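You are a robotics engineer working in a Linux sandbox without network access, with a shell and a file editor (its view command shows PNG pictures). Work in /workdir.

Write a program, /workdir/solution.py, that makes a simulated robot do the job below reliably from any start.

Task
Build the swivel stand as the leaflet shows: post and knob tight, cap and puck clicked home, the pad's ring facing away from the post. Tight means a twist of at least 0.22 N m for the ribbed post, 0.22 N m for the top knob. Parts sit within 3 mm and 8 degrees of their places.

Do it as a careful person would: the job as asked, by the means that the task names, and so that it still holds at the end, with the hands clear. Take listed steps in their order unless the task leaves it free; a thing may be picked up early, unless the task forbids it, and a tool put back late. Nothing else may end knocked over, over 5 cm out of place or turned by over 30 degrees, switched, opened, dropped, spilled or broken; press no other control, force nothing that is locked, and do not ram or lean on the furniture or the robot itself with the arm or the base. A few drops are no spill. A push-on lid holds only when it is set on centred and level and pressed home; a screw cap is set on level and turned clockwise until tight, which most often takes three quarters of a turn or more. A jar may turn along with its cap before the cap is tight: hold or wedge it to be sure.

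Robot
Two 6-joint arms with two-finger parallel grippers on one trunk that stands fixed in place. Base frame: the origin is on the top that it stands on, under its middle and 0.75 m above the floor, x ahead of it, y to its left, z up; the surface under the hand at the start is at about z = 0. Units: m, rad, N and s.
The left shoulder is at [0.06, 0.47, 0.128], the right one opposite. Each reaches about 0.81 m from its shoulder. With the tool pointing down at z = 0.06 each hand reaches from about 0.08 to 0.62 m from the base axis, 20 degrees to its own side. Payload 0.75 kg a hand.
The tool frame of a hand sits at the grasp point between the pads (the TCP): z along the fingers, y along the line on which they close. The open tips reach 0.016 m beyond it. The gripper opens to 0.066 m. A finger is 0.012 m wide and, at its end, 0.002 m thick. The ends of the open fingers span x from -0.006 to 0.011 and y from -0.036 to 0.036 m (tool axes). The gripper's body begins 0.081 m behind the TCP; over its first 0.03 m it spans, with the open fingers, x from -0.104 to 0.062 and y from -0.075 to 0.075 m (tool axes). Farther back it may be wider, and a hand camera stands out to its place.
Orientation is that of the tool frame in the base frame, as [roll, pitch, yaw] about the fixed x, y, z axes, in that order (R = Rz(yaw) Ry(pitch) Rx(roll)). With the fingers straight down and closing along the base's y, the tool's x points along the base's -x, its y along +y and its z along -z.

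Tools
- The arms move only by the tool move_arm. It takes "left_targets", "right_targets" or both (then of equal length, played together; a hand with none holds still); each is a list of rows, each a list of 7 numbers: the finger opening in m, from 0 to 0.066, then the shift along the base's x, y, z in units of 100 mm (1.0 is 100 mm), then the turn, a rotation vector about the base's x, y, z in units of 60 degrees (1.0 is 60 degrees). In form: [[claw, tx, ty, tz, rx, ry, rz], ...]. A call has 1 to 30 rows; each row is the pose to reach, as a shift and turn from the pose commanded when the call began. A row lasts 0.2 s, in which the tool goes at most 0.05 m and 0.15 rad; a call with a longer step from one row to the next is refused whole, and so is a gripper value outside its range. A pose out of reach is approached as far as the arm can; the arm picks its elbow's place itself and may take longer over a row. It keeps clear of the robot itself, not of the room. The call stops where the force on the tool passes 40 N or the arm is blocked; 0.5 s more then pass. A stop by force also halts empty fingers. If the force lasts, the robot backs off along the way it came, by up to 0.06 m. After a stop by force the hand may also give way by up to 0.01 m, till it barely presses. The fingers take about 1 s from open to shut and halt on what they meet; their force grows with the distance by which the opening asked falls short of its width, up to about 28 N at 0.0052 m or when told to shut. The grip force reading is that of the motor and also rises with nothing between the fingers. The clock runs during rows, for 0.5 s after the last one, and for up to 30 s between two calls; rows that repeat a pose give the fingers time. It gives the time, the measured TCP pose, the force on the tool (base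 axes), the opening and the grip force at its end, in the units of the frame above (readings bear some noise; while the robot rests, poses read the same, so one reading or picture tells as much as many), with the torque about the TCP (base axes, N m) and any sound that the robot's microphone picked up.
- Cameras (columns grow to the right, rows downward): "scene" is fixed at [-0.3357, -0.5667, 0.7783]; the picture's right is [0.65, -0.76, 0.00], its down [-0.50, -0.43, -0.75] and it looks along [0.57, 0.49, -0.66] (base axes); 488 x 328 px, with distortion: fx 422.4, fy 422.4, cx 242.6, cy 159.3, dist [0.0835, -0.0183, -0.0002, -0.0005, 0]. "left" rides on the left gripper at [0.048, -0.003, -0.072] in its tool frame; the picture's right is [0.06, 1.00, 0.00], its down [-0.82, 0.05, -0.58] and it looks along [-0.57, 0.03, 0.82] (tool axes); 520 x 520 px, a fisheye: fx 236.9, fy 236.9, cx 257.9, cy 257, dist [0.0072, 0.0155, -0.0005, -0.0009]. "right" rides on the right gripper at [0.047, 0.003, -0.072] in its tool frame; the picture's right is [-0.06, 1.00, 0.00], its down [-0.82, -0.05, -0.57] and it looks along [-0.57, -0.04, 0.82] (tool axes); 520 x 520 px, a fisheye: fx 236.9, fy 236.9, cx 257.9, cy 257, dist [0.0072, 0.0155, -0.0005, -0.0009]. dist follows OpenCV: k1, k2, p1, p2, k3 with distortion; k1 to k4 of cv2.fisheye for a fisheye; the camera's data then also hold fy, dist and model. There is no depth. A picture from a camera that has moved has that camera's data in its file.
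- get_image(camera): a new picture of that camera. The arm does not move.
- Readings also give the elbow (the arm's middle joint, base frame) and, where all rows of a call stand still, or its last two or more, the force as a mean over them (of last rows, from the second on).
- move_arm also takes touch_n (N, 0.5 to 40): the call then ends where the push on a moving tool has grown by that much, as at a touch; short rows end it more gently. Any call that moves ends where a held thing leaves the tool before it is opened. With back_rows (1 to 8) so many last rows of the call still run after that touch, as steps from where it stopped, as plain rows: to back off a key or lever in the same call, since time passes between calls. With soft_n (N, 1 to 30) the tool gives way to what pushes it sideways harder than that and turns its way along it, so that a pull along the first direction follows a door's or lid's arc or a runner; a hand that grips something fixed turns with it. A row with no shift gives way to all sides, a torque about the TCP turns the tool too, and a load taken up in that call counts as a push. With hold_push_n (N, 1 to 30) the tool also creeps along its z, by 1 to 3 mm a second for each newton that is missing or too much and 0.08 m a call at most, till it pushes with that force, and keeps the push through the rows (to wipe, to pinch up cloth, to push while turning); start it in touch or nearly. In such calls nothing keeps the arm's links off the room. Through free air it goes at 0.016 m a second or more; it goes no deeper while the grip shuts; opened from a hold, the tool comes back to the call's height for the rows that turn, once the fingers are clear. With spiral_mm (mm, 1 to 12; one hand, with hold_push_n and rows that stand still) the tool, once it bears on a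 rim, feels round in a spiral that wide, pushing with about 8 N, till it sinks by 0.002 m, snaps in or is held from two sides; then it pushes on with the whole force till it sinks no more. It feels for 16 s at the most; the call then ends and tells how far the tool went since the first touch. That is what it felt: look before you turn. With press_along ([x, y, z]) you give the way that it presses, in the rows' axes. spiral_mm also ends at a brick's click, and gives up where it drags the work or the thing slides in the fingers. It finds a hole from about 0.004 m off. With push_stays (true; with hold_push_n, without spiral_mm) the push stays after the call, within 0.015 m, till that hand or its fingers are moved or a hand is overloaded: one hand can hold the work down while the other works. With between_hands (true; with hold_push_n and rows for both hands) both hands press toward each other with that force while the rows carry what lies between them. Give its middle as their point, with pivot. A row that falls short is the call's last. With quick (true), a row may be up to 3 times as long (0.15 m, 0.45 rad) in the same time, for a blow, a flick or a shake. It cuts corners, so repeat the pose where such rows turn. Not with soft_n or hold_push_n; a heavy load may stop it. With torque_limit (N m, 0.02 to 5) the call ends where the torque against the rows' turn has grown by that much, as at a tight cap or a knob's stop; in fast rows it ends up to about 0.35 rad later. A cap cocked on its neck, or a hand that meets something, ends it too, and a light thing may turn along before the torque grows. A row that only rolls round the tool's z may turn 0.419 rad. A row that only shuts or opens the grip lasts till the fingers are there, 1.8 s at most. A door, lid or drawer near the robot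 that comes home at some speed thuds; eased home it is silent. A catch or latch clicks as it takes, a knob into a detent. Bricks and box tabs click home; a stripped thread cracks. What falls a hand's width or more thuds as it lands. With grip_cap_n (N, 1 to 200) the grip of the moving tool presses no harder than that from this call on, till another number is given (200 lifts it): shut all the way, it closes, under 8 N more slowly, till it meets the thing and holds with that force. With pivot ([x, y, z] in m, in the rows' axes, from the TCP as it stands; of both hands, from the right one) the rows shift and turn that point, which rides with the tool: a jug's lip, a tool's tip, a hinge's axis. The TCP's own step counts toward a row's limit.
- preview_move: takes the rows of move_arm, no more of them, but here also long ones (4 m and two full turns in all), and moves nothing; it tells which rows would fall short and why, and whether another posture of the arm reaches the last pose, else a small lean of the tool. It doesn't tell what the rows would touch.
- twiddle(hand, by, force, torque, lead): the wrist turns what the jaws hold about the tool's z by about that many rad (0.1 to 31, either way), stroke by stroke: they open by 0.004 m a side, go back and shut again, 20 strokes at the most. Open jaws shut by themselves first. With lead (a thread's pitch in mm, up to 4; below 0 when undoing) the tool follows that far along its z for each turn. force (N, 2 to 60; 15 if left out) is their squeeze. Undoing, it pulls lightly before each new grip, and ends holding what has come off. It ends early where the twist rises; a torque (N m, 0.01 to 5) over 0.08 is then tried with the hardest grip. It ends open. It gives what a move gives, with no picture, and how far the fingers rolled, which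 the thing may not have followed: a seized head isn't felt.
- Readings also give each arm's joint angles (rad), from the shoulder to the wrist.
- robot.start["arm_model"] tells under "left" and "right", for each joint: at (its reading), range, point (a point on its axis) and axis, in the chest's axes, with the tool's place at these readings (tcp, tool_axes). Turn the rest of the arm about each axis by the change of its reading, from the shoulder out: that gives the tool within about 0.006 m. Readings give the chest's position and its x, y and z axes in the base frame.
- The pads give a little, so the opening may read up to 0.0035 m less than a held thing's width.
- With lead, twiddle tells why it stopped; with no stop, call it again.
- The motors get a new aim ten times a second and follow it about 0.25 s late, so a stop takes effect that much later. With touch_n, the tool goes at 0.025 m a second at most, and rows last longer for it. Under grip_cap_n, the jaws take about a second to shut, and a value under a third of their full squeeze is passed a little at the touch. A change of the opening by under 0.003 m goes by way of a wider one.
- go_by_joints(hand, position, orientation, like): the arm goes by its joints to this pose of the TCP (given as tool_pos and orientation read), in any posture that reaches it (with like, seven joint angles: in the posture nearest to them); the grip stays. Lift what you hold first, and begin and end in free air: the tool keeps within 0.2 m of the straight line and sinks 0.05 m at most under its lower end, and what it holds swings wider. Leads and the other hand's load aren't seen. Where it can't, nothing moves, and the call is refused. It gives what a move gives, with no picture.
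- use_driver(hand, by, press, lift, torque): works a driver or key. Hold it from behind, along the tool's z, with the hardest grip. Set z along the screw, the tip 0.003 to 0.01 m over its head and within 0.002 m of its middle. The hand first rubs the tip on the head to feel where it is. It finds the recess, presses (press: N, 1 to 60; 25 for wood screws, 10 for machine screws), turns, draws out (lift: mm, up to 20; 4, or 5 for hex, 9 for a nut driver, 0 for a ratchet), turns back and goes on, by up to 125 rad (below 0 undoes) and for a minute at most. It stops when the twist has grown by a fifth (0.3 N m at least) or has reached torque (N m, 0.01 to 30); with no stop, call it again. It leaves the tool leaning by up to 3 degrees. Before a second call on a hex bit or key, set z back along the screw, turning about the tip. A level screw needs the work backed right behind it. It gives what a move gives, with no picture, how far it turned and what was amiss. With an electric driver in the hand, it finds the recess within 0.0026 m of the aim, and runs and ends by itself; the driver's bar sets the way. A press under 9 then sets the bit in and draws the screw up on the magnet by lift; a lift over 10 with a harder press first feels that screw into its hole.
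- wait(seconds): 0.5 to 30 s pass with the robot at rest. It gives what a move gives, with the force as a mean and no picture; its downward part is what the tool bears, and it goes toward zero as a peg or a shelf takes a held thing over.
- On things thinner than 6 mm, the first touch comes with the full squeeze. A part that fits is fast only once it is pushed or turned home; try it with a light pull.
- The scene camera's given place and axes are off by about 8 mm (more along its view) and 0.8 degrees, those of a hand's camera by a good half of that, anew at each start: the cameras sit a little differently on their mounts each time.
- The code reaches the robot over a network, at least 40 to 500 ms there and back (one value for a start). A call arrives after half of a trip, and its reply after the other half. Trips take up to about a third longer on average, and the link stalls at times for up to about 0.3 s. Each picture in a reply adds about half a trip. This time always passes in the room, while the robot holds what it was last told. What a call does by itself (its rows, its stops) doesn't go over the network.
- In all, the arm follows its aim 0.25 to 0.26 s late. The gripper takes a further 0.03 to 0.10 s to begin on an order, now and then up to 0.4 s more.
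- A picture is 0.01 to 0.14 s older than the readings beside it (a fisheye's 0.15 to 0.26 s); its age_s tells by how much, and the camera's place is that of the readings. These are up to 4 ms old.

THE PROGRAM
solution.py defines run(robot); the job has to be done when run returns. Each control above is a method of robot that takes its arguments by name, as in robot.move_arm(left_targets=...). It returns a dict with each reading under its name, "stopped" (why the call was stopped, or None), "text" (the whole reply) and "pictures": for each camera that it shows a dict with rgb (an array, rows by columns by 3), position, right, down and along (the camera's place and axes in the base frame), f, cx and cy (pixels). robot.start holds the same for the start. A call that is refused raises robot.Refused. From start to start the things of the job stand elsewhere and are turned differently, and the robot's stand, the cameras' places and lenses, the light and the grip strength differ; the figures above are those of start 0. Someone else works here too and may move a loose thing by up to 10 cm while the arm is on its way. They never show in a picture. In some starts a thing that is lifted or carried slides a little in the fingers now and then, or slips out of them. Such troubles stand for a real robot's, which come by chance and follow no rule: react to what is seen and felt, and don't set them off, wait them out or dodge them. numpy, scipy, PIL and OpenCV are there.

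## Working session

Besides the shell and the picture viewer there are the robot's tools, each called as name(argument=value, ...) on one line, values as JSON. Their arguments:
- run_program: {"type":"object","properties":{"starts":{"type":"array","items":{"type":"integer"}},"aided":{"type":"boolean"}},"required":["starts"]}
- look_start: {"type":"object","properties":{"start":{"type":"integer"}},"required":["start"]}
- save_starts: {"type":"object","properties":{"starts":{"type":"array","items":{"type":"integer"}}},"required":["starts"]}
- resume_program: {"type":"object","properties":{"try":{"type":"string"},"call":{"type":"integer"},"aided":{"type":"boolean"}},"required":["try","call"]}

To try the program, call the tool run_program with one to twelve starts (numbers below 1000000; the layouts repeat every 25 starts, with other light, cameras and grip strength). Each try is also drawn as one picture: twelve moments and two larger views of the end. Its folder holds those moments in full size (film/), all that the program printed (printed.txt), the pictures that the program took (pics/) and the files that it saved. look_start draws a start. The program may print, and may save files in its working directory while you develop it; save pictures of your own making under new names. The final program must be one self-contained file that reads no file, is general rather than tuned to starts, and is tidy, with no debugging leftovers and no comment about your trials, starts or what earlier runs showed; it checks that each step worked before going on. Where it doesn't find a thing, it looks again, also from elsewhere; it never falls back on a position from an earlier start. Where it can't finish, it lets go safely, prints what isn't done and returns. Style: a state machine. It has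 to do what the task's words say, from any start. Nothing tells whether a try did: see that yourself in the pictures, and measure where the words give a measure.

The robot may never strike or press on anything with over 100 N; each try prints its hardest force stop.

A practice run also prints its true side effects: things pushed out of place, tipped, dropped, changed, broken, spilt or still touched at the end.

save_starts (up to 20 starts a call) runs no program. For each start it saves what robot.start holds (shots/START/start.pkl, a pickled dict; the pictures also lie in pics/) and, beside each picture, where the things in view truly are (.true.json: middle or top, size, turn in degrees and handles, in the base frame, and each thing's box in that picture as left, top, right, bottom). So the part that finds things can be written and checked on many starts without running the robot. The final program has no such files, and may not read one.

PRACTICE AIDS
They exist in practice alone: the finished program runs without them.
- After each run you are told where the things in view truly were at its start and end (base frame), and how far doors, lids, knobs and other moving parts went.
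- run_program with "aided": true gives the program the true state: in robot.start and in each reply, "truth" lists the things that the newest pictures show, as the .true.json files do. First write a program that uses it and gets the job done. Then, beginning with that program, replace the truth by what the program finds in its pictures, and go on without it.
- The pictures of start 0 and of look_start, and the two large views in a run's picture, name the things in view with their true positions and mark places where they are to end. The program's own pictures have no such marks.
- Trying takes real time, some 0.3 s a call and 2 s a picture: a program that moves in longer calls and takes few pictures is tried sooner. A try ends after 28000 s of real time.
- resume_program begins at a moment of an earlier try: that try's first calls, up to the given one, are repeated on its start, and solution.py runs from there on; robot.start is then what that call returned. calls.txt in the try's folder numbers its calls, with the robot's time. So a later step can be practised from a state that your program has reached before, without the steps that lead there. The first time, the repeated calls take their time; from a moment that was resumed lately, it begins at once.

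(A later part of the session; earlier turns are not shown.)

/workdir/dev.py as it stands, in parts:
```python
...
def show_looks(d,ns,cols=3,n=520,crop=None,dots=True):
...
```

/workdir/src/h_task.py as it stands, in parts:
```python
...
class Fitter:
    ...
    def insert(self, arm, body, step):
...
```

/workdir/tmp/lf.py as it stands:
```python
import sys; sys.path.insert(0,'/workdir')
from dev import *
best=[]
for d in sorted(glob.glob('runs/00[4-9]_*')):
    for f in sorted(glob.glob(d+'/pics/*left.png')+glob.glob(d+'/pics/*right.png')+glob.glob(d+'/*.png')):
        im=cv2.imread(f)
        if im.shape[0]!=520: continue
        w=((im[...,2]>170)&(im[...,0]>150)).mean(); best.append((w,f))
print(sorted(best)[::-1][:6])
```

```bash
cd /workdir && export OPENBLAS_NUM_THREADS=1; for s in 3 4 2 6; do echo "== $s"; awk '/pick cap/{f=1} f' runs/021_start$s/notes.txt | grep -v -E "CHECKPOINT|refit leaflet|search" | cut -c1-170; done
```

```text
== 3
[714] pick cap right lean 0.0 width 0.017 off [ 0.24  0.76 -1.71 -7.92  0.16 -2.37]
[716]    in hand 0.895 [ 0.42 -0.06 -1.85  0.49 -0.73 -0.02]
[718]       look right 0.607 0.725 [-1.31 -0.98 27.04] None
[721]       look right 0.583 0.763 [ 0.26  0.84 14.66] None
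[724]    peck [ 0.14  0.42 14.76] [-0.64  0.49  7.62] entry 8.0 F [-1.6, -3.4, 5.6]
[725]       look right 0.526 0.75 [-0.2   0.07  7.81] None
[727]    peck [-0.29  0.15 13.32] [-0.29 -0.25  3.67] entry 8.0 F [-1.4, -2.5, 2.5]
[728]       refit cap 0.545 0.694 [  0.84   0.2   -1.93   3.33 -28.44   0.43]
[728]       look right 0.745 0.734 [-1.27 -0.94  5.41] None
[729]       TEXT heard: snap
[729]    down [-1.39 -1.03  3.65] F [-5.1, -8.7, 7.5]
[730]    press 12 137.816 [2.1, 3.8, 15.1] (None, None, None, None)
[734]    seen 0.608 [ 0.03 -0.16  0.55 -1.13 -0.54 -0.09] (None, None, None, None)
[741] pick socket right lean 0.0 width 0.031 off [ 1.16  0.86  0.23 -6.47  4.71  1.26]
[743]    in hand 0.689 [ 1.72  0.13  0.39 -4.18 19.06  2.17]
[745]       look right 0.575 0.798 [-0.33 -1.94 30.96] est-true [0.3 1.1 1.6] tilt 2.3/2
[748]       look right 0.616 0.828 [-0.24  1.07 16.65] est-true [0.1 1.  2.4] tilt 1.6/2
[751]       TEXT heard: pop
[751]    peck [-0.44  0.17 16.78] [ 0.89 -0.12  5.71] entry 12.0 F [-0.5, -2.9, 0.8]
[752]       look right 0.565 0.84 [ 0.31 -1.13  5.92] est-true [0.2 0.6 3.6] tilt 1.8/3
[753]       TEXT heard: snap
[753]    down [ 0.91 -0.25  1.38] F [-1.7, -1.2, 5.0]
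[757]    seen 0.47 [ 0.27 -0.44 -0.5   5.96 -0.83 10.17] ([0.183, -0.02, 0.136], [0.117, 0.155], -29.0, 3)
[764] pick cap right lean 0.0 width 0.017 off [-0.2   0.35  1.74  2.56 -1.27  0.74]
[765]    press 12 142.035 [0.1, 0.2, 11.4] (None, None, None, None)
[769]    seen 0.647 [ 0.   -0.26  0.44  2.52 -2.31 -0.09] (None, None, None, None)
[775] pick pad right lean 0.0 width 0.007 off [-1.46 -0.39 -0.56  1.22 -5.25  1.18]
[777]    in hand 0.657 [ -1.98  -0.04  -1.03   0.18 -10.07  -6.35]
[780]       look right 0.697 0.765 [ 5.34 -2.73 38.44] est-true [ 7.  -0.7  4.4] tilt 4.6/2
[781]       look left 0.827 0.872 [ 0.65 -1.39 36.48] est-true [2.9 0.6 2.7] tilt 2.2/2
[785]       look right 0.643 0.774 [-0.14 -1.29 27.06] est-true [3.  2.6 2.3] tilt 2.5/3
[786]       look left 0.749 0.829 [-0.3  -1.16 26.67] est-true [3.1 3.1 1.8] tilt 2.5/3
[795]    peck [ 1.22 -0.16 28.45] [-0.11  1.26 16.7 ] entry 22.0 F [-0.4, -2.6, 0.2]
[796]       look right 0.662 0.743 [-0.05  0.24 16.8 ] est-true [3.4 1.2 1.9] tilt 2.2/2
[797]       look left 0.817 0.823 [-0.43  0.53 16.03] est-true [3.3 1.9 2. ] tilt 2.1/2
[798]    down [ 0.28 -0.42  0.43] F [3.3, 9.7, 3.1]
[802]    seen 0.764 [ 0.03  0.06  0.79 -3.01  3.27  1.24] ([0.18, -0.021, 0.194], [0.13, 0.257], 150.0, 3)
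== 4
[1066] pick cap right lean 0.0 width 0.017 off [-0.86  0.06 -1.2  -6.25 -8.03 -0.35]
[1068]       refit holder 0.315 0.617 [-0.13  1.   -0.   -0.    0.   33.67]
[1068]    in hand 0.872 [-0.49  0.02 -1.25  6.04 -9.21 -0.04]
[1070]       look right 0.595 0.719 [-0.57 -0.49 24.6 ] None
[1073]       look right 0.567 0.745 [ 0.1  -0.32 16.  ] None
[1074]    peck [ 0.1  -0.32 16.  ] [-0.24 -0.21  3.18] entry 8.0 F [-1.3, -0.7, 3.2]
[1075]       look right 0.517 0.748 [-0.65 -0.5   3.28] None
[1076]    down [-0.37 -0.62  2.32] F [2.7, 4.9, 6.5]
[1077]       TEXT heard: snap
[1077]    press 12 139.538 [0.6, -0.7, 11.0] (None, None, None, None)
[1081]    seen 0.828 [ 0.17 -0.22  0.38  0.69  0.89 -0.02] (None, None, None, None)
[1086] pick socket right lean 0.0 width 0.031 off [ 2.13 -0.19  0.45 -2.94  6.16  1.8 ]
[1088]    in hand 0.707 [ 2.14 -0.12  0.31 14.56 14.32  8.37]
[1090]       refit socket 0.501 0.701 [ -10.32    0.16   -1.99    2.17 -344.69   -0.08]
[1090]       look right 0.694 0.736 [ 8.12 10.93 32.07] est-true [8.2 8.  3.7] tilt 22.0/3
[1090] SETBACK the stand is not where it was
[1094]       refit socket 0.381 0.572 [ 10.19  -0.18   2.94   2.12 368.57   1.07]
[1094]       look right 0.568 0.903 [-6.77 -7.43 27.48] est-true [ 1.9 -6.5  3. ] tilt 20.3/18
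[1098]       look right 0.581 0.809 [-0.03 -0.13 17.35] est-true [ 4.9 -0.4  0.1] tilt 2.4/4
[1101]    peck [ 0.14 -0.29 24.04] [0.18 0.39 7.35] entry 12.0 F [-0.5, -3.4, 0.8]
[1102]       look right 0.614 0.815 [-0.26  0.15  6.82] est-true [ 4.1 -0.8 -0.2] tilt 1.8/2
[1103]    down [0.46 1.41 2.02] F [-0.4, 1.4, 3.3]
[1107]    seen 0.463 [-0.07 -0.04  0.18  5.18 -1.28 -3.45] ([0.191, -0.031, 0.138], [0.119, 0.156], 155.0, 1)
[1115] pick pad right lean 0.0 width 0.003 off [  2.1   15.55  18.73 -54.34  15.37  -2.55]
[1115] SETBACK the fingers missed the pad
[1127] pick pad right lean 0.0 width 0.007 off [  0.14   2.23   1.15 -15.02   2.77   1.44]
[1129]    in hand 0.789 [ 0.88 -0.15  0.63  1.05  6.72  3.58]
[1132]       look right 0.799 0.841 [-1.62  0.33 36.53] est-true [ 4.  -1.   3.9] tilt 0.2/1
[1133]       look left 0.751 0.858 [-1.93 -1.22 34.54] est-true [ 3.9 -2.5  1.6] tilt 0.7/1
[1136]       look right 0.667 0.839 [ 1.09 -0.48 26.34] est-true [ 6.  -2.8  2.4] tilt 1.1/2
[1137]       look left 0.694 0.872 [ 1.02 -0.29 25.97] est-true [ 5.8 -3.3  1.9] tilt 1.0/2
[1141]    peck [-0.51 -0.39 26.28] [ 0.14  2.07 13.38] entry 22.0 F [-0.5, -2.3, -0.8]
[1142]       refit pad 0.538 0.823 [ 1.95 -0.17 -4.66  2.93 18.19 -0.09]
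[1142]       look right 0.765 0.834 [ 1.94 -0.24 18.38] est-true [ 7.1 -4.9  6.3] tilt 2.5/2
[1143]       refit pad 0.507 0.743 [ -2.31  -0.4    5.88   3.41 -19.91   9.22]
[1143]       look left 0.748 0.844 [ 0.14  0.96 12.41] est-true [ 5.2 -3.5  1.3] tilt 1.3/2
[1144]    down [-0.32  0.33  5.29] F [3.6, 9.7, 4.5]
[1148]    seen 0.484 [-0.08 -0.06  0.34  4.75 -4.34  3.37] ([0.19, -0.03, 0.196], [0.134, 0.258], -26.0, 1)
== 2
[726] pick cap right lean 0.0 width 0.017 off [-0.09 -0.51 -0.09 -0.68  1.62 -3.45]
[728]    in hand 0.982 [-0.54 -0.03 -0.45 -0.58 -8.43  0.02]
[730]       look right 0.551 0.75 [-0.2  -2.38 16.28] est-true [-4.6  1.8  2.3] tilt 1.4/2
[734]       look right 0.561 0.749 [ 0.82 -0.78 17.55] est-true [-4.8  1.3  1.6] tilt 0.4/0
[738]    peck [-0.01  0.13 13.59] [0.52 0.01 3.19] entry 8.0 F [-1.6, -3.4, 2.6]
[739]       look right 0.836 0.761 [-0.07 -0.41  3.13] est-true [-4.3  2.   3.1] tilt 1.0/1
[740]    down [ 0.29 -0.23  1.97] F [2.9, 5.8, 4.8]
[741]       TEXT heard: snap
[741]    press 12 139.812 [-0.4, -0.4, 7.7] ([0.27, -0.082, 0.127], [0.121, 0.133], 84.0, 0)
[745]    seen 0.874 [ 0.23 -0.34  0.19  1.13 -1.15 -0.04] ([0.27, -0.083, 0.127], [0.121, 0.133], 84.0, 0)
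[752] pick socket right lean 0.0 width 0.019 off [-0.07  0.29  0.83  3.76  2.21  1.31]
[754]       refit holder 0.42 0.67 [ 6.11  0.36 -0.   -0.   -0.   16.07]
[754]    in hand 0.751 [ 0.1  -0.31  0.54  7.5  27.98  3.47]
[756]       look right 0.719 0.842 [-0.29 -1.74 24.77] est-true [-4.1  1.5  0.7] tilt 2.1/1
[758]       look right 0.659 0.838 [-0.24 -0.52 19.06] est-true [-4.1  1.7  1. ] tilt 3.3/3
[760]    peck [-0.18  0.09 19.38] [ 0.26 -0.63  5.41] entry 12.0 F [-1.0, -6.7, -3.0]
[761]       look right 0.652 0.822 [ 0.51 -0.28  5.13] est-true [-3.5  1.5  1.4] tilt 2.0/1
[762]    down [1.2  2.26 2.61] F [0.9, 7.5, 2.6]
[766]    seen 0.85 [  0.28   0.59   0.06 -19.45  -5.97  -5.06] ([0.187, -0.049, 0.138], [0.119, 0.156], 158.0, 1)
[772] pick pad right lean 0.0 width 0.007 off [ -0.01   1.77   1.49 -10.92   4.19  -4.82]
[774]    in hand 0.729 [ 0.11  0.58  1.04 -3.86  4.9  -0.84]
[777]       look right 0.798 0.862 [ 3.05 -3.29 36.2 ] est-true [-2.7  1.3  2.6] tilt 1.3/2
[778]       look left 0.862 0.854 [ 2.63 -3.41 36.48] est-true [-2.5  1.3  2.5] tilt 1.4/2
[783]       look right 0.874 0.835 [ 0.39 -1.82 26.46] est-true [-1.8  1.1  2.6] tilt 1.9/2
[784]       look left 0.825 0.857 [ 0.26 -1.61 25.98] est-true [-2.1  1.4  1.8] tilt 1.8/2
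[793]    peck [-0.09  0.91 29.26] [-0.26  1.63 12.98] entry 22.0 F [-1.0, -2.2, 0.2]
[794]       look right 0.833 0.844 [-0.05  1.42 13.07] est-true [-2.6  0.6  1.9] tilt 1.8/2
[795]       look left 0.866 0.818 [-0.44  1.   12.39] est-true [-2.7  0.9  0.9] tilt 1.7/2
[796]       TEXT heard: pop
[796]    down [-0.63  1.2   3.34] F [1.5, 8.6, 2.3]
[800]    seen 0.114 [ 0.01 -0.   -0.    0.11 -0.   -0.02] ([0.183, -0.049, 0.194], [0.13, 0.257], 157.0, 3)
[800] SETBACK the pad does not sit right
[804]       TEXT heard: thud, thud
[829] pick cap right lean 0.0 width 0.017 off [  0.3    0.6   -2.74 -17.33  -1.78   1.2 ]
[830]       TEXT heard: snap
[830]    press 12 136.421 [-0.9, -4.2, 9.9] ([0.27, -0.084, 0.127], [0.121, 0.133], 79.0, 1)
[834]    seen 0.859 [ 0.05 -0.34  0.38 -1.28 -1.58 -0.02] ([0.27, -0.085, 0.127], [0.121, 0.133], 79.0, 0)
[838]       refit plate 0.514 0.723 [ 4.48  7.06 -0.   -0.    0.   -6.38]
[845]       refit collar 0.338 0.546 [-0.14 -0.81 -0.5   7.65 -8.39  0.95]
== 6
[60] pick cap right lean 0.0 width 0.017 off [ 0.65  0.25  0.59 -0.34  5.23  1.95]
[62]    in hand 0.853 [ 0.35 -0.05  0.14  3.98 -1.38  0.02]
[64]       refit holder 0.495 0.78 [  0.3   -0.61  -0.     0.     0.   -39.21]
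[69]    set down 0.945 None
[76] pick plate left lean 0.0 width 0.021 off [ 0.3   0.18  1.04 -5.9   3.44 -0.15]
[78]    in hand 0.734 [ 0.36  0.29  1.01 -3.34 -2.42 -7.53]
[85]    set down 0.827 est-true [-4.   1.2  0. ] tilt 0.0/0
[93] pick slug right lean 0.0 width 0.027 off [-0.5   0.25  1.26  7.24 -0.26  1.29]
[95]       refit slug 0.563 0.826 [ 1.76 -0.01 -3.92  5.84 24.5  -0.03]
[95]    in hand 0.832 [ 1.38 -0.02 -2.79  7.38 28.81 -0.07]
[97]       look right 0.857 0.712 [ 0.94 -0.29 21.6 ] est-true [-5.1  0.3  3.6] tilt 3.0/2
[101]       look right 0.865 0.661 [ 0.46  0.46 10.94] est-true [-4.5  0.1  2.9] tilt 0.4/1
[103]    peck [ 0.8   1.35 10.75] [-0.46  0.42  5.33] entry 4.5 F [-0.2, -1.3, 7.4]
[104]       refit slug 0.264 0.928 [  -3.5     0.01    0.31   -0.69 -299.05   -0.13]
[104]       look right 0.902 0.625 [0.77 3.51 4.65] est-true [-4.4  3.4  5.6] tilt 16.3/9
[110]    peck [  4.3   11.75 143.13] [0.3  0.38 2.26] entry 4.5 F [-1.8, -7.2, 3.5]
[111]       look right 0.951 0.674 [-0.08 -0.02  2.78] est-true [-4.2  1.   3.8] tilt 0.2/6
[114]    peck [-0.03  0.83  6.95] [0.13 0.42 2.47] entry 4.5 F [1.3, 0.4, 4.1]
[115]       look right 0.902 0.663 [0.02 0.34 2.63] est-true [-4.   1.4  2.6] tilt 0.2/4
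[121]    peck [ 0.75  1.33 11.38] [-0.18 -0.21  1.99] entry 4.5 F [-1.9, -4.9, 2.8]
[122]       look right 0.908 0.675 [-0.11 -0.14  2.36] est-true [-4.1  0.8  2.4] tilt 0.4/2
[126]    seen 0.703 [-0.04 -0.16  0.66  2.72 -0.78 -0.02] ([0.258, -0.004, 0.015], [0.008, 0.022], -142.0, 0)
[132] pick slug left lean 0.0 width 0.027 off [-1.    0.33 -0.72 -5.73 -3.51 -2.01]
[134]    in hand 0.864 [-0.31  0.1  -0.65  4.08  7.32 -0.17]
[136]       refit slug 0.281 0.561 [-0.86  1.95  0.    0.    0.   -0.19]
[136]       look left 0.972 0.738 [-3.82  3.65 18.41] est-true [-4.7  2.2  1.4] tilt 1.3/1
[140]       look left 0.983 0.739 [ 0.36 -0.61 10.79] est-true [-4.4  1.9  1.8] tilt 0.5/1
[144]    peck [ 0.38 -1.57 10.86] [ 0.75 -0.17  5.38] entry 4.5 F [-2.9, 7.5, 7.8]
[145]       look left 0.975 0.714 [ 0.36 -0.41  5.38] est-true [-4.1  2.3  2.4] tilt 0.5/2
[148]    peck [ 0.35 -0.19  6.89] [-0.21  0.97  1.78] entry 4.5 F [-2.6, 7.4, 3.3]
[149]       refit holder 0.393 0.581 [ 0.32  8.13  0.    0.    0.   22.3 ]
[149]       look left 0.63 0.721 [-0.28  0.94  1.91] est-true [-4.6  2.7  1.9] tilt 0.6/1
[153]       refit holder 0.547 0.841 [ 0.82 -9.32  0.    0.    0.   10.17]
[153]    seen 0.672 [ -0.03  -0.03   0.37 -12.66  -3.22  -0.06] ([0.207, 0.01, 0.015], [0.008, 0.022], -51.0, 0)
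[159] pick slug right lean 0.0 width 0.027 off [ 0.71  1.04  1.31 -2.03  3.28 -7.27]
[161]    in hand 0.55 [ 0.76 -0.05  1.3   0.29 -3.3  -0.04]
[163]       look right 0.943 0.71 [-0.49  1.71 21.61] est-true [-5.1  1.   1.6] tilt 0.7/0
[166]       look right 1.0 0.639 [ 0.22  0.82 10.27] est-true [-4.4  0.1  1.3] tilt 1.0/0
[171]    peck [ 0.2   1.48 10.66] [-0.21  0.63  4.66] entry 4.5 F [-1.6, -3.0, 5.5]
[172]       look right 1.0 0.617 [-0.41  0.51  4.73] est-true [-4.9  0.8  1.7] tilt 0.7/0
[174]    peck [0.28 1.07 8.43] [-0.4   0.3   4.23] entry 4.5 F [-1.9, -1.8, 6.1]
[175]       look right 1.0 0.617 [-0.33  0.09  4.28] est-true [-4.7  0.6  2.3] tilt 1.4/1
[182]    peck [ 0.15  2.46 13.25] [-0.25  1.21  4.97] entry 4.5 F [-2.5, -4.5, 6.3]
[183]       look right 1.0 0.618 [-0.18  1.37  5.19] est-true [-4.5  1.   2.2] tilt 1.6/2
[189]    peck [ 0.78  2.74 17.3 ] [-0.5  -0.72  1.97] entry 4.5 F [0.3, -0.8, 3.2]
[190]       look right 0.961 0.609 [-0.49 -0.69  1.85] est-true [-4.8 -0.   1.8] tilt 1.0/0
[194]    seen 0.775 [-0.15 -0.19  0.46 11.06 -7.77  0.05] ([0.192, -0.042, 0.015], [0.008, 0.022], 104.0, 0)
[201] pick slug left lean 10.0 width 0.027 off [-0.38  0.39 -0.59  0.09 -8.85 -5.73]
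[203]    in hand 0.598 [  1.01  -0.11  -0.53  -0.41 -14.59  -0.07]
[205]       look left 0.7 0.701 [-0.74  3.91 12.59] est-true [-2.9  2.3  0.6] tilt 0.6/1
[208]       look left 0.749 0.674 [ 1.04 -2.07 11.24] est-true [-3.   1.9  1.2] tilt 0.5/0
[213]    peck [-0.28 -1.01  7.54] [ 0.7  -0.23  1.52] entry 4.5 F [-1.2, 2.9, 3.9]
[214]       look left 0.582 0.707 [ 0.79 -0.04  1.61] est-true [-3.3  1.8  1.6] tilt 0.7/1
[218]    seen 0.255 [ 0.18 -0.36  0.25  2.46  6.59  0.06] ([0.244, -0.056, 0.015], [0.008, 0.022], 165.0, 0)
[224] pick cover left lean 0.0 width 0.038 off [-0.27  0.    0.65  0.48 -1.7   6.08]
[226]    in hand 0.815 [ -0.82   0.19   0.68  -6.95 -17.99  -0.28]
[228]       look left 0.869 nan [ 1.67  2.83 68.27] est-true [-3.7  1.   1.3] tilt 0.8/1
[232]    peck [-0.07  1.11 57.18] [-0.22  1.   51.2 ] entry 55.0 F [-0.9, 3.3, -0.2]
[233]       look left 0.858 nan [-0.05  1.33 51.06] est-true [-3.4  1.5  0.1] tilt 0.5/1
[235]       look left 0.914 nan [-0.23 -0.9  30.31] est-true [-3.6  1.1 -0.7] tilt 0.5/0
[240]    peck [ 0.42 -1.44 30.85] [-0.08 -0.64 19.96] entry 24.0 F [1.0, -0.5, 1.3]
[241]       look left 0.933 0.522 [-0.04 -0.15 19.83] est-true [-3.4  0.6 -0.2] tilt 0.3/1
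[242]    down [ 0.01 -1.43 -1.09] F [-0.3, 0.4, 2.6]
[246]    seen 0.934 [  0.09  -0.66  -0.86 -10.13   2.29   0.19] ([0.225, -0.023, 0.022], [0.005, 0.039], 65.0, 0)
[248]       refit link 0.47 0.825 [  7.95   7.26   0.     0.     0.   -18.34]
[252] pick trim left lean 0.0 width 0.041 off [ 0.69 -0.16 -0.64  2.56  1.21 -1.68]
[254]    in hand 0.733 [  0.29  -0.11  -0.75  -3.06 -13.99  -0.2 ]
[256]       look left 0.657 0.918 [-0.36  2.94 32.13] est-true [-3.9  1.4  1.1] tilt 0.2/1
[258]    peck [-0.08 -1.29 24.17] [-0.36  0.13 16.23] entry 21.0 F [-2.3, 8.4, -1.3]
[259]       look left 0.677 0.905 [-0.77  0.37 16.13] est-true [-4.1  2.   1.1] tilt 0.4/2
[262]       look left 0.623 0.903 [ 0.25 -0.44 11.36] est-true [-4.1  2.3  1.4] tilt 0.1/1
[263]    peck [ 0.25 -0.44 11.36] [-0.54  0.02  2.16] entry 6.5 F [-1.6, 5.6, 0.8]
[264]       look left 0.684 0.775 [-0.7   0.73  1.71] est-true [-3.9  1.3  0.7] tilt 0.8/2
[265]    down [-0.54 -0.25  0.13] F [1.3, -5.9, 3.8]
[269]    seen 0.545 [ 0.02 -0.21  0.47 -6.97 -5.22  0.19] ([0.226, -0.023, 0.043], [0.039, 0.047], -162.0, 0)
< truncated lines 194-237 >
...69]    stroke 0.544 [ 0.38  0.81 -1.74] ([0.226, -0.025, 0.09], [0.047, 0.133], -153.0, 0)
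[373]    seen 0.644 [ 0.15  0.53  0.45  3.98 -2.11  0.03] ([0.226, -0.025, 0.09], [0.047, 0.133], -153.0, 0)
[376]       refit holder 0.179 0.551 [-0.28  1.38  0.    0.    0.   -9.68]
[381] pick glide right lean 0.0 width 0.036 off [-0.28 -0.33  1.22  5.02  2.34  1.58]
[383]    in hand 0.703 [-0.26 -0.21  1.14  9.   -8.08  0.24]
[385]       look right 0.689 0.809 [-0.37 -3.25 59.51] est-true [-3.9  1.5  1.1] tilt 2.2/1
[389]    peck [ 0.35  0.82 52.  ] [ 0.16  0.39 40.03] entry 46.0 F [0.3, -3.0, 1.5]
[390]       look right 0.666 0.762 [ 0.31  0.59 39.89] est-true [-4.3  1.1  1.7] tilt 0.8/4
[392]       look right 0.706 0.79 [ 0.56  0.03 39.66] est-true [-4.1  1.3  1.6] tilt 0.5/3
[395]    peck [ 0.28  0.47 39.96] [ 0.06  0.4  25.39] entry 32.0 F [-0.1, -2.2, 1.2]
[396]       look right 0.588 0.708 [ 0.33  0.65 24.9 ] est-true [-4.6  1.7  2.1] tilt 0.7/4
[397]    down [ 0.51  0.33 -1.71] F [2.4, 4.2, 12.0]
[401]    seen 0.831 [ 0.12 -0.08 -0.09 19.26 -3.58  0.04] ([0.227, -0.025, 0.091], [0.087, 0.095], 145.0, 0)
[406] pick collar right lean 20.0 width 0.046 off [ 0.24 -1.07 -0.83  5.46  1.83 -2.11]
[408]    in hand 0.731 [  0.47   0.07  -1.19  10.62   4.74 -12.68]
[410]       look right 0.687 0.724 [-0.16 -4.11 50.05] est-true [-5.  -2.2  2. ] tilt 1.3/2
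[413]    peck [-0.02  1.25 44.97] [-0.12  1.19 31.04] entry 38.0 F [-3.0, -4.5, -1.3]
[414]       look right 0.738 0.632 [-0.19  1.23 31.  ] est-true [-5.9 -1.7  1.9] tilt 1.1/1
[416]       look right 0.741 0.654 [ 0.02 -0.27 30.12] est-true [-5.6 -2.3  1. ] tilt 0.4/0
[417]    peck [ 0.02 -0.27 30.12] [-0.2  -0.29 15.88] entry 24.0 F [-3.3, -7.3, -2.0]
[418]       look right 0.717 0.586 [ 0.07 -0.35 15.98] est-true [-5.7 -2.3  2.7] tilt 1.5/2
[419]    down [ 0.37  0.58 -0.04] F [3.9, 4.0, 2.7]
[423]    seen 0.686 [-0.13  0.39 -0.09 -1.1  -2.9   0.95] ([0.242, -0.027, 0.112], [0.095, 0.129], -20.0, 0)
[428] pick glide right lean 0.0 width 0.037 off [-0.73 -0.42 -1.12  1.32 -7.91  1.79]
[430]    in hand 0.705 [-0.89 -0.07 -1.2   3.65 -1.78 -0.08]
[432]       look right 0.713 0.741 [-0.97  0.19 29.16] est-true [-4.3  1.5  0.8] tilt 1.7/1
[435]    peck [-0.39 -0.25 22.09] [-0.14 -0.48 15.63] entry 20.0 F [-2.4, -4.5, -0.5]
[436]       look right 0.669 0.736 [-0.1  -0.72 15.6 ] est-true [-4.4  1.8  2.3] tilt 0.5/3
[439]       look right 0.72 0.706 [ 0.98  0.6  12.3 ] est-true [-4.4  0.9  1. ] tilt 0.8/2
[446]    peck [ 0.25  0.72 12.58] [-0.55  0.43  2.18] entry 6.0 F [-2.6, -5.4, -0.1]
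[447]       look right 0.61 0.7 [-0.45  0.36  2.24] est-true [-3.9  1.7  1.9] tilt 0.8/3
[448]    down [0.09 0.43 0.31] F [4.0, 8.7, 3.7]
[452]    seen 0.787 [ 0.02  0.12 -0.07 11.2  -0.97  0.07] ([0.227, -0.025, 0.117], [0.113, 0.121], 137.0, 0)
[457] pick knob right lean 0.0 width 0.037 off [ 0.06 -0.43 -0.81 -0.33 -0.79  4.75]
[459]    in hand 0.945 [-0.67  0.02 -0.99 -2.89  5.26  0.09]
[461]       look right 0.913 0.787 [ 2.45 -2.12 23.13] est-true [-4.2  1.1  0.3] tilt 1.0/1
[464]       look right 0.946 0.808 [ 0.55 -0.59 16.41] est-true [-3.9  1.7  0.6] tilt 0.2/0
[467]    peck [-0.44  0.16 16.57] [-0.29  0.29  7.66] entry 12.5 F [0.9, 0.1, 3.0]
[468]       look right 0.919 0.778 [-0.23  0.52  7.69] est-true [-4.7  1.7  0.9] tilt 0.5/0
[469]    down [0.01 0.84 7.36] F [1.1, -0.3, 17.0]
[471]       roll 0.729 0.06 [221.77 -23.8  147.39] [1.7, 4.4, 8.2] -106.0 -20.0
[472]       roll 1.479 0.09 [221.57 -23.59 147.3 ] [0.3, 1.0, 7.6] -107.0 -20.0
[473]       roll 2.229 0.12 [221.45 -23.08 146.71] [1.2, 1.6, 5.5] -107.0 -20.0
[474]       roll 2.679 0.09 [221.76 -23.19 146.59] [0.6, 0.1, 5.0] -107.0 -20.0
[475]    stroke 7.364 [-0.42  0.71 -0.89] ([0.226, -0.025, 0.138], [0.128, 0.148], -27.0, 0)
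[483]       roll -1.861 0.09 [222.82 -24.63 146.84] [1.1, 0.8, 7.7] -107.0 -20.0
[484]       roll -1.111 0.1 [222.83 -24.73 146.64] [0.7, -2.9, 6.8] -107.0 -20.0
[485]       roll -0.361 0.13 [222.92 -24.53 146.54] [-0.8, -2.5, 5.8] -107.0 -20.0
[486]       roll 0.389 0.12 [222.93 -24.62 146.35] [0.8, 2.8, 8.3] -107.0 -20.0
[487]       roll 1.139 0.13 [222.83 -24.83 146.04] [-0.4, -0.7, 5.2] -107.0 -20.0
[488]       roll 1.889 0.09 [222.54 -25.33 145.54] [0.5, -2.1, 6.2] -107.0 -20.0
[489]       roll 2.639 0.12 [222.54 -25.23 145.33] [1.2, 0.2, 4.9] -107.0 -20.0
[490]       roll 2.679 0.11 [222.54 -25.24 145.23] [2.4, 1.7, 9.6] -107.0 -20.0
[491]    stroke 6.961 [-0.19 -0.81 -1.91] ([0.226, -0.026, 0.137], [0.127, 0.147], 30.0, 0)
[499]       roll -1.868 0.09 [222.91 -25.25 145.64] [-0.7, -2.9, 5.8] -107.0 -20.0
[500]       roll -1.118 0.05 [222.91 -25.45 145.44] [0.4, -0.9, 8.4] -107.0 -20.0
[501]       roll -0.368 0.09 [222.72 -25.44 145.25] [-1.5, -1.3, 7.8] -107.0 -21.0
[502]       roll 0.382 0.09 [222.52 -25.43 145.17] [0.8, 1.3, 9.3] -107.0 -21.0
[503]       roll 1.132 0.09 [222.62 -25.34 144.95] [1.5, 1.4, 6.2] -107.0 -21.0
[504]       roll 1.882 0.1 [222.51 -25.24 144.85] [-0.1, 0.6, 4.0] -107.0 -21.0
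[505]       roll 2.632 0.08 [222.71 -25.23 144.67] [2.4, 1.1, 5.1] -107.0 -21.0
[506]       roll 2.679 0.08 [222.71 -25.24 144.65] [-0.6, -3.5, 5.5] -107.0 -21.0
[507]    stroke 5.573 [-0.28 -0.28 -1.25] ([0.226, -0.027, 0.136], [0.126, 0.146], 87.0, 0)
[513]       roll -1.871 0.08 [223.06 -25.53 144.8 ] [1.6, 3.9, 11.9] -107.0 -21.0
[514]       roll -1.121 0.09 [222.97 -25.93 144.62] [-1.4, -2.2, 5.9] -107.0 -21.0
[515]       roll -0.371 0.11 [222.77 -26.04 144.41] [0.9, 0.6, 9.3] -107.0 -21.0
[516]       roll 0.379 0.11 [222.38 -26.03 144.22] [-0.4, 0.7, 8.8] -107.0 -21.0
[517]       roll 1.129 0.05 [222.18 -26.02 144.13] [1.2, 1.1, 6.3] -107.0 -21.0
[518]       roll 1.879 0.08 [222.17 -25.73 143.81] [-0.6, -4.8, 5.9] -107.0 -21.0
[519]       roll 2.629 0.09 [222.37 -25.53 143.61] [-0.1, 0.7, 6.9] -107.0 -21.0
[520]       roll 2.679 0.1 [222.37 -25.52 143.63] [2.1, 2.7, 8.4] -107.0 -21.0
[521]    stroke 4.723 [-0.48 -0.28 -1.37] ([0.226, -0.027, 0.135], [0.125, 0.145], 143.0, 0)
[527]       roll -1.871 0.08 [222.59 -26.19 143.55] [-0.1, -0.3, 6.6] -107.0 -21.0
[528]       roll -1.121 0.07 [222.39 -26.39 143.25] [0.9, 1.2, 7.1] -107.0 -21.0
[529]       roll -0.371 0.13 [222.19 -26.29 143.24] [1.2, 0.2, 5.7] -107.0 -21.0
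[530]       roll 0.379 0.14 [222.09 -26.19 143.04] [2.4, 3.2, 6.2] -107.0 -21.0
[531]       roll 1.129 0.08 [222.19 -26.19 142.86] [1.9, 2.5, 5.9] -107.0 -21.0
[532]       roll 1.879 0.13 [222.19 -26.29 142.66] [-0.3, -2.3, 4.6] -108.0 -21.0
[533]       roll 2.629 0.11 [222.19 -26.39 142.35] [1.6, 1.1, 5.5] -108.0 -21.0
[534]       roll 2.679 0.11 [222.19 -26.4  142.34] [1.1, 0.7, 5.9] -108.0 -21.0
[535]    stroke 3.845 [-0.3 -0.1 -1.9] ([0.226, -0.028, 0.134], [0.124, 0.144], -157.0, 0)
[541]       roll -1.871 0.08 [222.6  -26.66 142.38] [2.4, 4.3, 11.1] -108.0 -21.0
[542]       roll -1.121 0.11 [222.4  -26.97 141.77] [-0.9, -2.9, 5.8] -108.0 -21.0
[543]       roll -0.371 0.07 [222.01 -27.08 141.45] [-0.4, -1.0, 5.2] -108.0 -21.0
[544]       roll 0.379 0.14 [221.61 -27.38 141.55] [-0.9, -2.3, 6.2] -108.0 -21.0
[545]       roll 1.129 0.08 [221.41 -27.18 141.35] [0.3, -1.3, 5.0] -108.0 -21.0
[546]       roll 1.879 0.12 [221.41 -26.88 141.05] [1.0, 2.8, 6.1] -108.0 -21.0
[547]       roll 2.629 0.09 [221.79 -26.27 140.55] [0.9, 1.9, 5.2] -108.0 -21.0
[548]       roll 2.679 0.09 [221.79 -26.27 140.54] [1.8, 3.4, 8.3] -108.0 -21.0
[549]    stroke 2.314 [-0.7  0.  -2.2] ([0.226, -0.028, 0.133], [0.123, 0.143], -100.0, 0)
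[557]       roll -1.864 0.08 [222.07 -26.96 143.07] [0.2, -0.9, 9.4] -108.0 -21.0
[558]       roll -1.114 0.12 [222.07 -27.17 142.85] [1.7, 1.5, 11.3] -108.0 -21.0
[559]       roll -0.364 0.11 [222.07 -27.26 142.26] [0.8, 1.3, 9.3] -108.0 -21.0
[560]       roll 0.386 0.07 [221.87 -27.26 141.47] [1.4, 0.7, 7.0] -108.0 -21.0
[561]       roll 1.136 0.09 [221.77 -27.27 141.15] [0.2, 0.9, 6.1] -108.0 -21.0
[562]       roll 1.886 0.09 [221.77 -27.16 140.96] [-0.3, -0.2, 5.6] -108.0 -21.0
[563]       roll 2.636 0.1 [221.96 -27.18 140.54] [1.0, 1.1, 7.2] -108.0 -21.0
[564]       roll 2.679 0.08 [221.97 -27.17 140.45] [0.1, -2.1, 5.0] -108.0 -21.0
[565]    stroke 2.768 [-0.1  -0.31 -2.72] ([0.226, -0.028, 0.131], [0.121, 0.141], -43.0, 0)
[571]       roll -1.871 0.1 [221.52 -27.35 140.91] [1.0, 1.5, 7.7] -108.0 -21.0
[572]       roll -1.121 0.09 [221.52 -27.15 140.61] [1.1, -1.3, 5.5] -108.0 -21.0
[573]       roll -0.371 0.1 [221.61 -27.04 140.32] [1.8, 1.8, 7.3] -108.0 -21.0
[574]       roll 0.379 0.14 [221.82 -27.13 140.04] [1.8, 1.4, 7.4] -108.0 -22.0
[575]       roll 1.129 0.42 [220.63 -27.54 139.23] [0.9, 0.1, 7.7] -108.0 -22.0
[578]       twist [0.47, 0.55, 0.57] -109.0
[579]    stroke 0.592 [-0.48 -0.6  -1.89] ([0.225, -0.029, 0.131], [0.121, 0.141], 108.0, 0)
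[583]    seen 0.83 [ 0.06  0.37  0.14 -2.89 11.53 -0.01] ([0.225, -0.029, 0.131], [0.121, 0.141], 108.0, 0)
[589] pick cradle right lean 0.0 width 0.035 off [-1.37  0.16  1.92  3.16 -5.83  2.  ]
[591]    in hand 0.754 [-1.69 -0.05  2.15 -0.06 -7.78  0.05]
[593]       look right 0.812 0.764 [-1.99 -0.78 30.67] est-true [-4.4  2.2  0.2] tilt 1.3/0
[598]       look right 0.818 0.711 [ 1.15 -0.23 16.52] est-true [-4.4  2.1  0.1] tilt 0.9/1
[603]    peck [ 0.43 -0.14 19.16] [-0.24 -0.12 11.03] entry 13.0 F [-3.4, -6.8, 2.8]
[604]       look right 0.843 0.544 [ 0.45 -0.23 10.21] est-true [-4.6  2.1  2.8] tilt 0.1/2
[605]    down [ 0.98  0.27 -1.24] F [5.2, 9.8, 2.0]
[609]    seen 0.86 [ 0.25 -0.23 -0.43  5.    2.6   0.1 ] ([0.275, -0.004, 0.118], [0.105, 0.13], -180.0, 0)
[614] pick link right lean 0.0 width 0.02 off [-0.93  0.47 -0.37 -4.43 -2.33 -0.67]
[616]    in hand 0.761 [-0.96 -0.08 -1.43 12.47 11.91 -2.05]
[617]       TEXT stopped in row 9 (right hand): the held thing left the tool; the commanded pose is now the measured one
[617] SETBACK the right arm stopped in row 9 (right hand): the held thing left the tool; the commanded pose is now the measured one
[627] pick link right lean 0.0 width 0.02 off [ 2.82 -1.8   0.78  4.57  8.65  3.43]
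[629]    in hand 0.745 [ 2.77 -0.03 -0.07  8.65 22.34 20.52]
[631]       look right 0.562 0.735 [ 1.06 -0.33 38.33] est-true [-3.2  1.2  3.2] tilt 0.8/1
[635]    peck [ 0.77  0.32 27.86] [ 1.05  0.7  19.89] entry 24.0 F [0.1, -1.7, 0.3]
[636]       look right 0.65 0.641 [ 1.14  0.87 20.04] est-true [-3.7  1.1  2.9] tilt 0.3/2
[638]       look right 0.627 0.676 [ 0.58 -0.68 19.16] est-true [-3.5  1.6  3.1] tilt 0.7/2
[646]    peck [ 0.42 -0.34 20.4 ] [ 1.85 -0.53 10.26] entry 15.0 F [-1.0, -3.1, 0.5]
[647]       look right 0.531 0.63 [ 1.82 -0.61 10.43] est-true [-3.3  0.7  3.3] tilt 0.4/2
[648]    down [ 1.96 -0.34  2.04] F [2.2, -0.2, 13.0]
[652]    seen 0.529 [-0.03 -0.34  0.15  2.28 -9.66  3.72] ([0.21, -0.062, 0.118], [0.101, 0.134], -24.0, 3)
[655]       refit plate 0.518 0.653 [ 1.52  2.27  0.    0.   -0.    8.17]
[659] pick puck left lean 10.0 width 0.026 off [  0.53   1.     2.3  -12.2    0.91   2.27]
[661]    in hand 0.448 [ 0.16  0.14  2.15 -2.49 -9.38  0.83]
[663]       look left 0.792 0.618 [-0.27  4.15 13.5 ] None
[667]       look left 0.781 0.662 [-0.48  1.69 18.87] None
[672]    peck [ 0.26  0.29 19.47] [ 0.53 -0.12  6.65] entry 4.0 F [-1.4, 3.0, 0.8]
[673]       look left 0.835 0.661 [ 0.69 -0.    6.53] None
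[683]    peck [ 0.53  0.44 12.32] [ 0.47 -0.35  5.65] entry 4.0 F [-1.8, 3.6, -0.4]
[684]       look left 0.901 0.683 [ 0.38 -0.42  5.71] None
[692]    peck [-0.71 -0.29  9.15] [ 0.93 -0.51  5.  ] entry 4.0 F [-1.7, 3.7, 1.0]
[693]       look left 0.915 0.688 [ 0.64 -0.43  4.9 ] None
[695]    peck [0.27 0.08 8.07] [ 0.07 -0.11  5.32] entry 4.0 F [-0.8, 2.7, 0.2]
[696]       look left 0.871 0.704 [0.1  0.06 5.41] None
[700]    peck [ 0.08  0.42 11.  ] [-0.02 -0.46  5.19] entry 4.0 F [-1.2, 3.2, -0.9]
[701]       look left 0.894 0.714 [ 0.1  -0.77  5.29] None
[707]    peck [-0.32 -0.18  8.46] [ 0.74 -0.8   6.24] entry 4.0 F [-1.2, 1.9, 0.5]
[708]       look left 0.885 0.719 [ 0.64 -0.83  6.18] None
[713]    peck [-0.16  0.37  8.65] [-1.    2.49  5.25] entry 4.0 F [-2.7, 6.3, -0.5]
[714]       look left 0.812 0.706 [-1.02  2.46  5.45] None
[717]    peck [ 0.19 -0.   11.47] [0.68 0.78 5.08] entry 4.0 F [-3.3, 6.5, -0.9]
[718]       look left 0.91 0.708 [0.63 0.91 4.98] None
[718] SETBACK the puck does not go on
[723]       look left 0.782 0.728 [-0.47  1.53 24.52] None
[725]       look left 0.809 0.719 [-0.12  0.35 11.62] None
[726]    peck [-0.12  0.35 11.62] [0.25 0.07 1.34] entry 4.0 F [-0.9, 2.0, 2.1]
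[727]       look left 0.903 0.723 [ 0.48 -0.01  1.35] None
[728]       TEXT heard: snap
[728]    press 12 150.915 [-0.4, 2.4, 7.9] (None, None, None, None)
[732]    seen 0.967 [ 0.04  0.07  0.27 -0.78  0.03  0.03] (None, None, None, None)
[739] pick cap right lean 0.0 width 0.017 off [ 0.67  0.58  0.65  2.25 -2.2   1.56]
[741]    in hand 0.942 [ 0.04 -0.04  0.26  6.86 -7.05  0.11]
[743]       look right 0.641 0.551 [ 1.9  -0.53 22.79] None
[746]       look right 0.49 0.581 [ 0.46  0.85 13.26] None
[748]    peck [ 0.3   0.   13.39] [ 0.43 -0.66  2.77] entry 8.0 F [-2.4, -5.0, 1.1]
[749]       look right 0.549 0.589 [ 0.23 -0.94  2.95] None
[750]       TEXT heard: snap
[750]    down [ 0.29 -0.79  0.93] F [1.6, 0.4, 13.5]
[751]    press 12 140.15 [1.2, 2.0, 11.6] (None, None, None, None)
[755]    seen 0.74 [ 0.61 -0.16  0.39  0.01  0.54 -0.05] (None, None, None, None)
[761] pick socket right lean 0.0 width 0.031 off [ 0.12  0.21  0.31  3.55 -7.14 -1.95]
[763]    in hand 0.725 [ -0.38   0.05   0.03 -17.61   0.34  -8.72]
[765]       look right 0.697 0.739 [ 0.23 -1.81 28.31] est-true [-2.8  0.   3.3] tilt 3.9/4
[768]       look right 0.643 0.762 [-1.45 -0.07 17.02] est-true [-3.1  0.2  4.2] tilt 3.0/4
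[771]       TEXT heard: pop
[771]    peck [-0.07 -0.22 17.45] [ 1.14 -0.07  7.43] entry 12.0 F [-0.8, -1.2, 1.0]
[772]       look right 0.56 0.787 [ 0.82 -0.85  7.42] est-true [-3.5 -0.7  4.9] tilt 3.0/4
[773]    down [1.48 0.7  2.07] F [-0.8, -1.9, 3.4]
[777]    seen 0.428 [  0.16   0.13   0.17  -3.75  -1.17 -16.22] ([0.169, -0.043, 0.136], [0.117, 0.155], -22.0, 3)
[783] pick cap right lean 0.0 width 0.017 off [ 0.16 -0.49 -0.65  4.35 -3.89  3.33]
[784]    press 12 139.395 [0.3, 2.4, 11.1] (None, None, None, None)
[785]       TEXT heard: snap
[785]    press 19 138.085 [0.9, 0.8, 18.9] (None, None, None, None)
[789]    seen 0.583 [ 0.51 -0.18 -0.29  2.23 -0.08  0.01] (None, None, None, None)
[795] pick pad right lean 0.0 width 0.007 off [ 0.94  1.64  0.92 -8.34  3.64  2.99]
[796]       TEXT stopped in row 8 (right hand): the held thing left the tool; the commanded pose is now the measured one
[796] SETBACK the right arm stopped in row 8 (right hand): the held thing left the tool; the commanded pose is now the measured one
[810]       refit plate 0.561 0.746 [ 3.48  7.08 -0.   -0.   -0.   -1.1 ]
[825]       refit plate 0.411 0.661 [ 3.17 -3.2   0.    0.    0.    2.69]
[831]       refit holder 0.0 0.942 [  2.03  -7.83   0.     0.     0.   -22.11]
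```

```bash
cd /workdir && export OPENBLAS_NUM_THREADS=1; cat > tmp/x.py <<'E'
import sys; sys.path.insert(0,'/workdir')
from dev import *
show_looks('runs/021_start3',[771,797,802],3,400,(260,230,190),False); a=cv2.imread('tmp/a.png')
show_looks('runs/021_start4',[1110,1143,1148],3,400,(260,230,190),False); b=cv2.imread('tmp/a.png')
cv2.imwrite('tmp/a.png',np.vstack([a,b]))
E
python3 tmp/x.py; python3 - <<'E'
import json
t=json.load(open('/workdir/shots/4/pics/000_scene.true.json'))
print([k for k in t]); 
for x in t['things']:
    if 'pad' in x['name'] or 'link' in x['name']: print(x)
E
```

```text
['time_s', 'things']
{'name': 'pinned link', 'centre': [0.325, -0.262, 0.014], 'size': [0.11, 0.021, 0.028], 'yaw': 24.0, 'tilt': 0, 'foot_top_z': [0.0, 0.028], 'box': [294, 178, 301, 208]}
{'name': 'pad socket', 'centre': [0.413, -0.121, 0.018], 'size': [0.032, 0.02, 0.036], 'yaw': -173.0, 'tilt': 0, 'foot_top_z': [0.0, 0.036]}
{'name': 'ring marked pad', 'centre': [0.405, -0.393, 0.069], 'size': [0.086, 0.008, 0.123], 'yaw': -90.0, 'tilt': 0, 'foot_top_z': [0.007, 0.13], 'box': [337, 165, 375, 190]}
```

View /workdir/tmp/a.png

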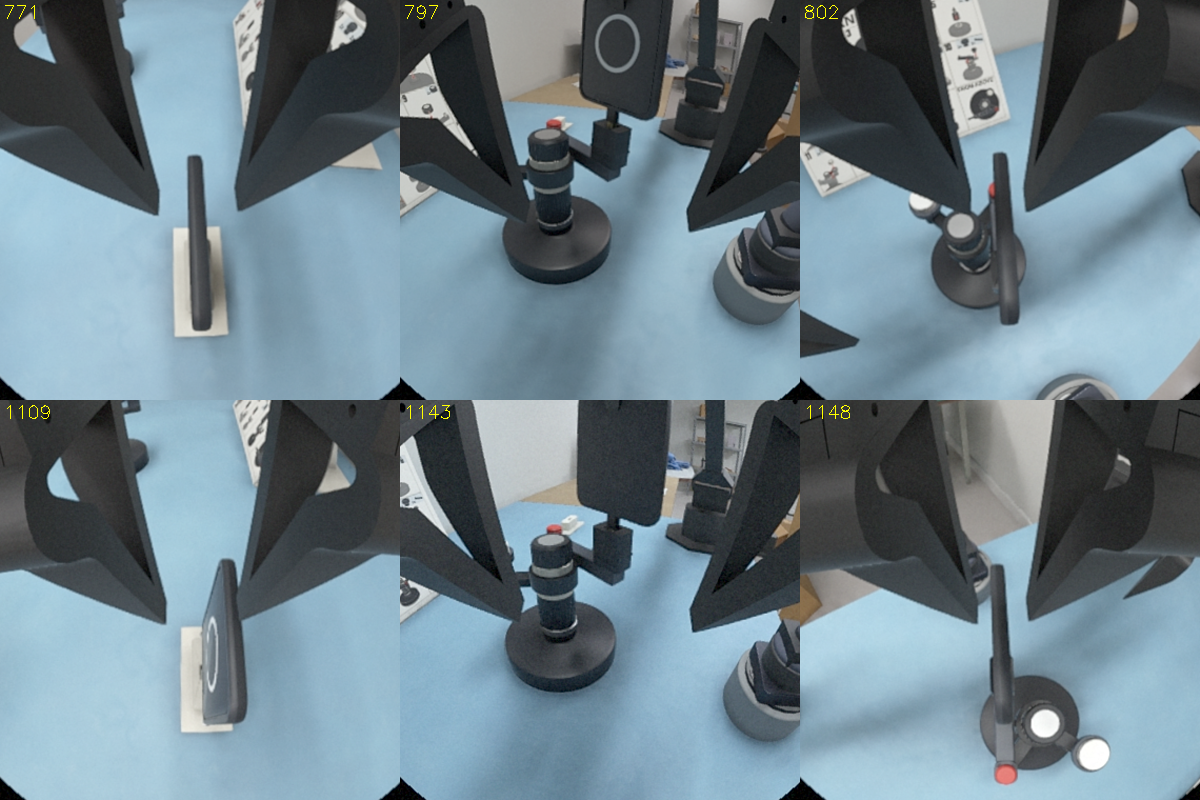

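```bash
cd /workdir && export OPENBLAS_NUM_THREADS=1; sed -i 's/00\[4-9\]_/00[2-6]_/' tmp/lf.py; python3 tmp/lf.py
```

```text
[(np.float64(0.4137352071005917), 'runs/006_start5/pics/003_right.png'), (np.float64(0.34953772189349114), 'runs/006_start5/pics/006_right.png'), (np.float64(0.349375), 'runs/006_start5/pics/013_right.png'), (np.float64(0.3116383136094675), 'runs/006_start5/pics/008_right.png'), (np.float64(0.2627403846153846), 'runs/006_start5/pics/181_left.png'), (np.float64(0.22879068047337278), 'runs/006_start5/pics/183_left.png')]
```

```bash
cd /workdir && export OPENBLAS_NUM_THREADS=1; python3 - <<'E'
import cv2,numpy as np
ims=[cv2.imread(f'runs/006_start5/pics/{n}_right.png')[::-1,::-1] for n in ('003','006','013','008')]
cv2.imwrite('tmp/a.png',np.vstack([np.hstack(ims[:2]),np.hstack(ims[2:])]))
E
```

```text
(no output)
```

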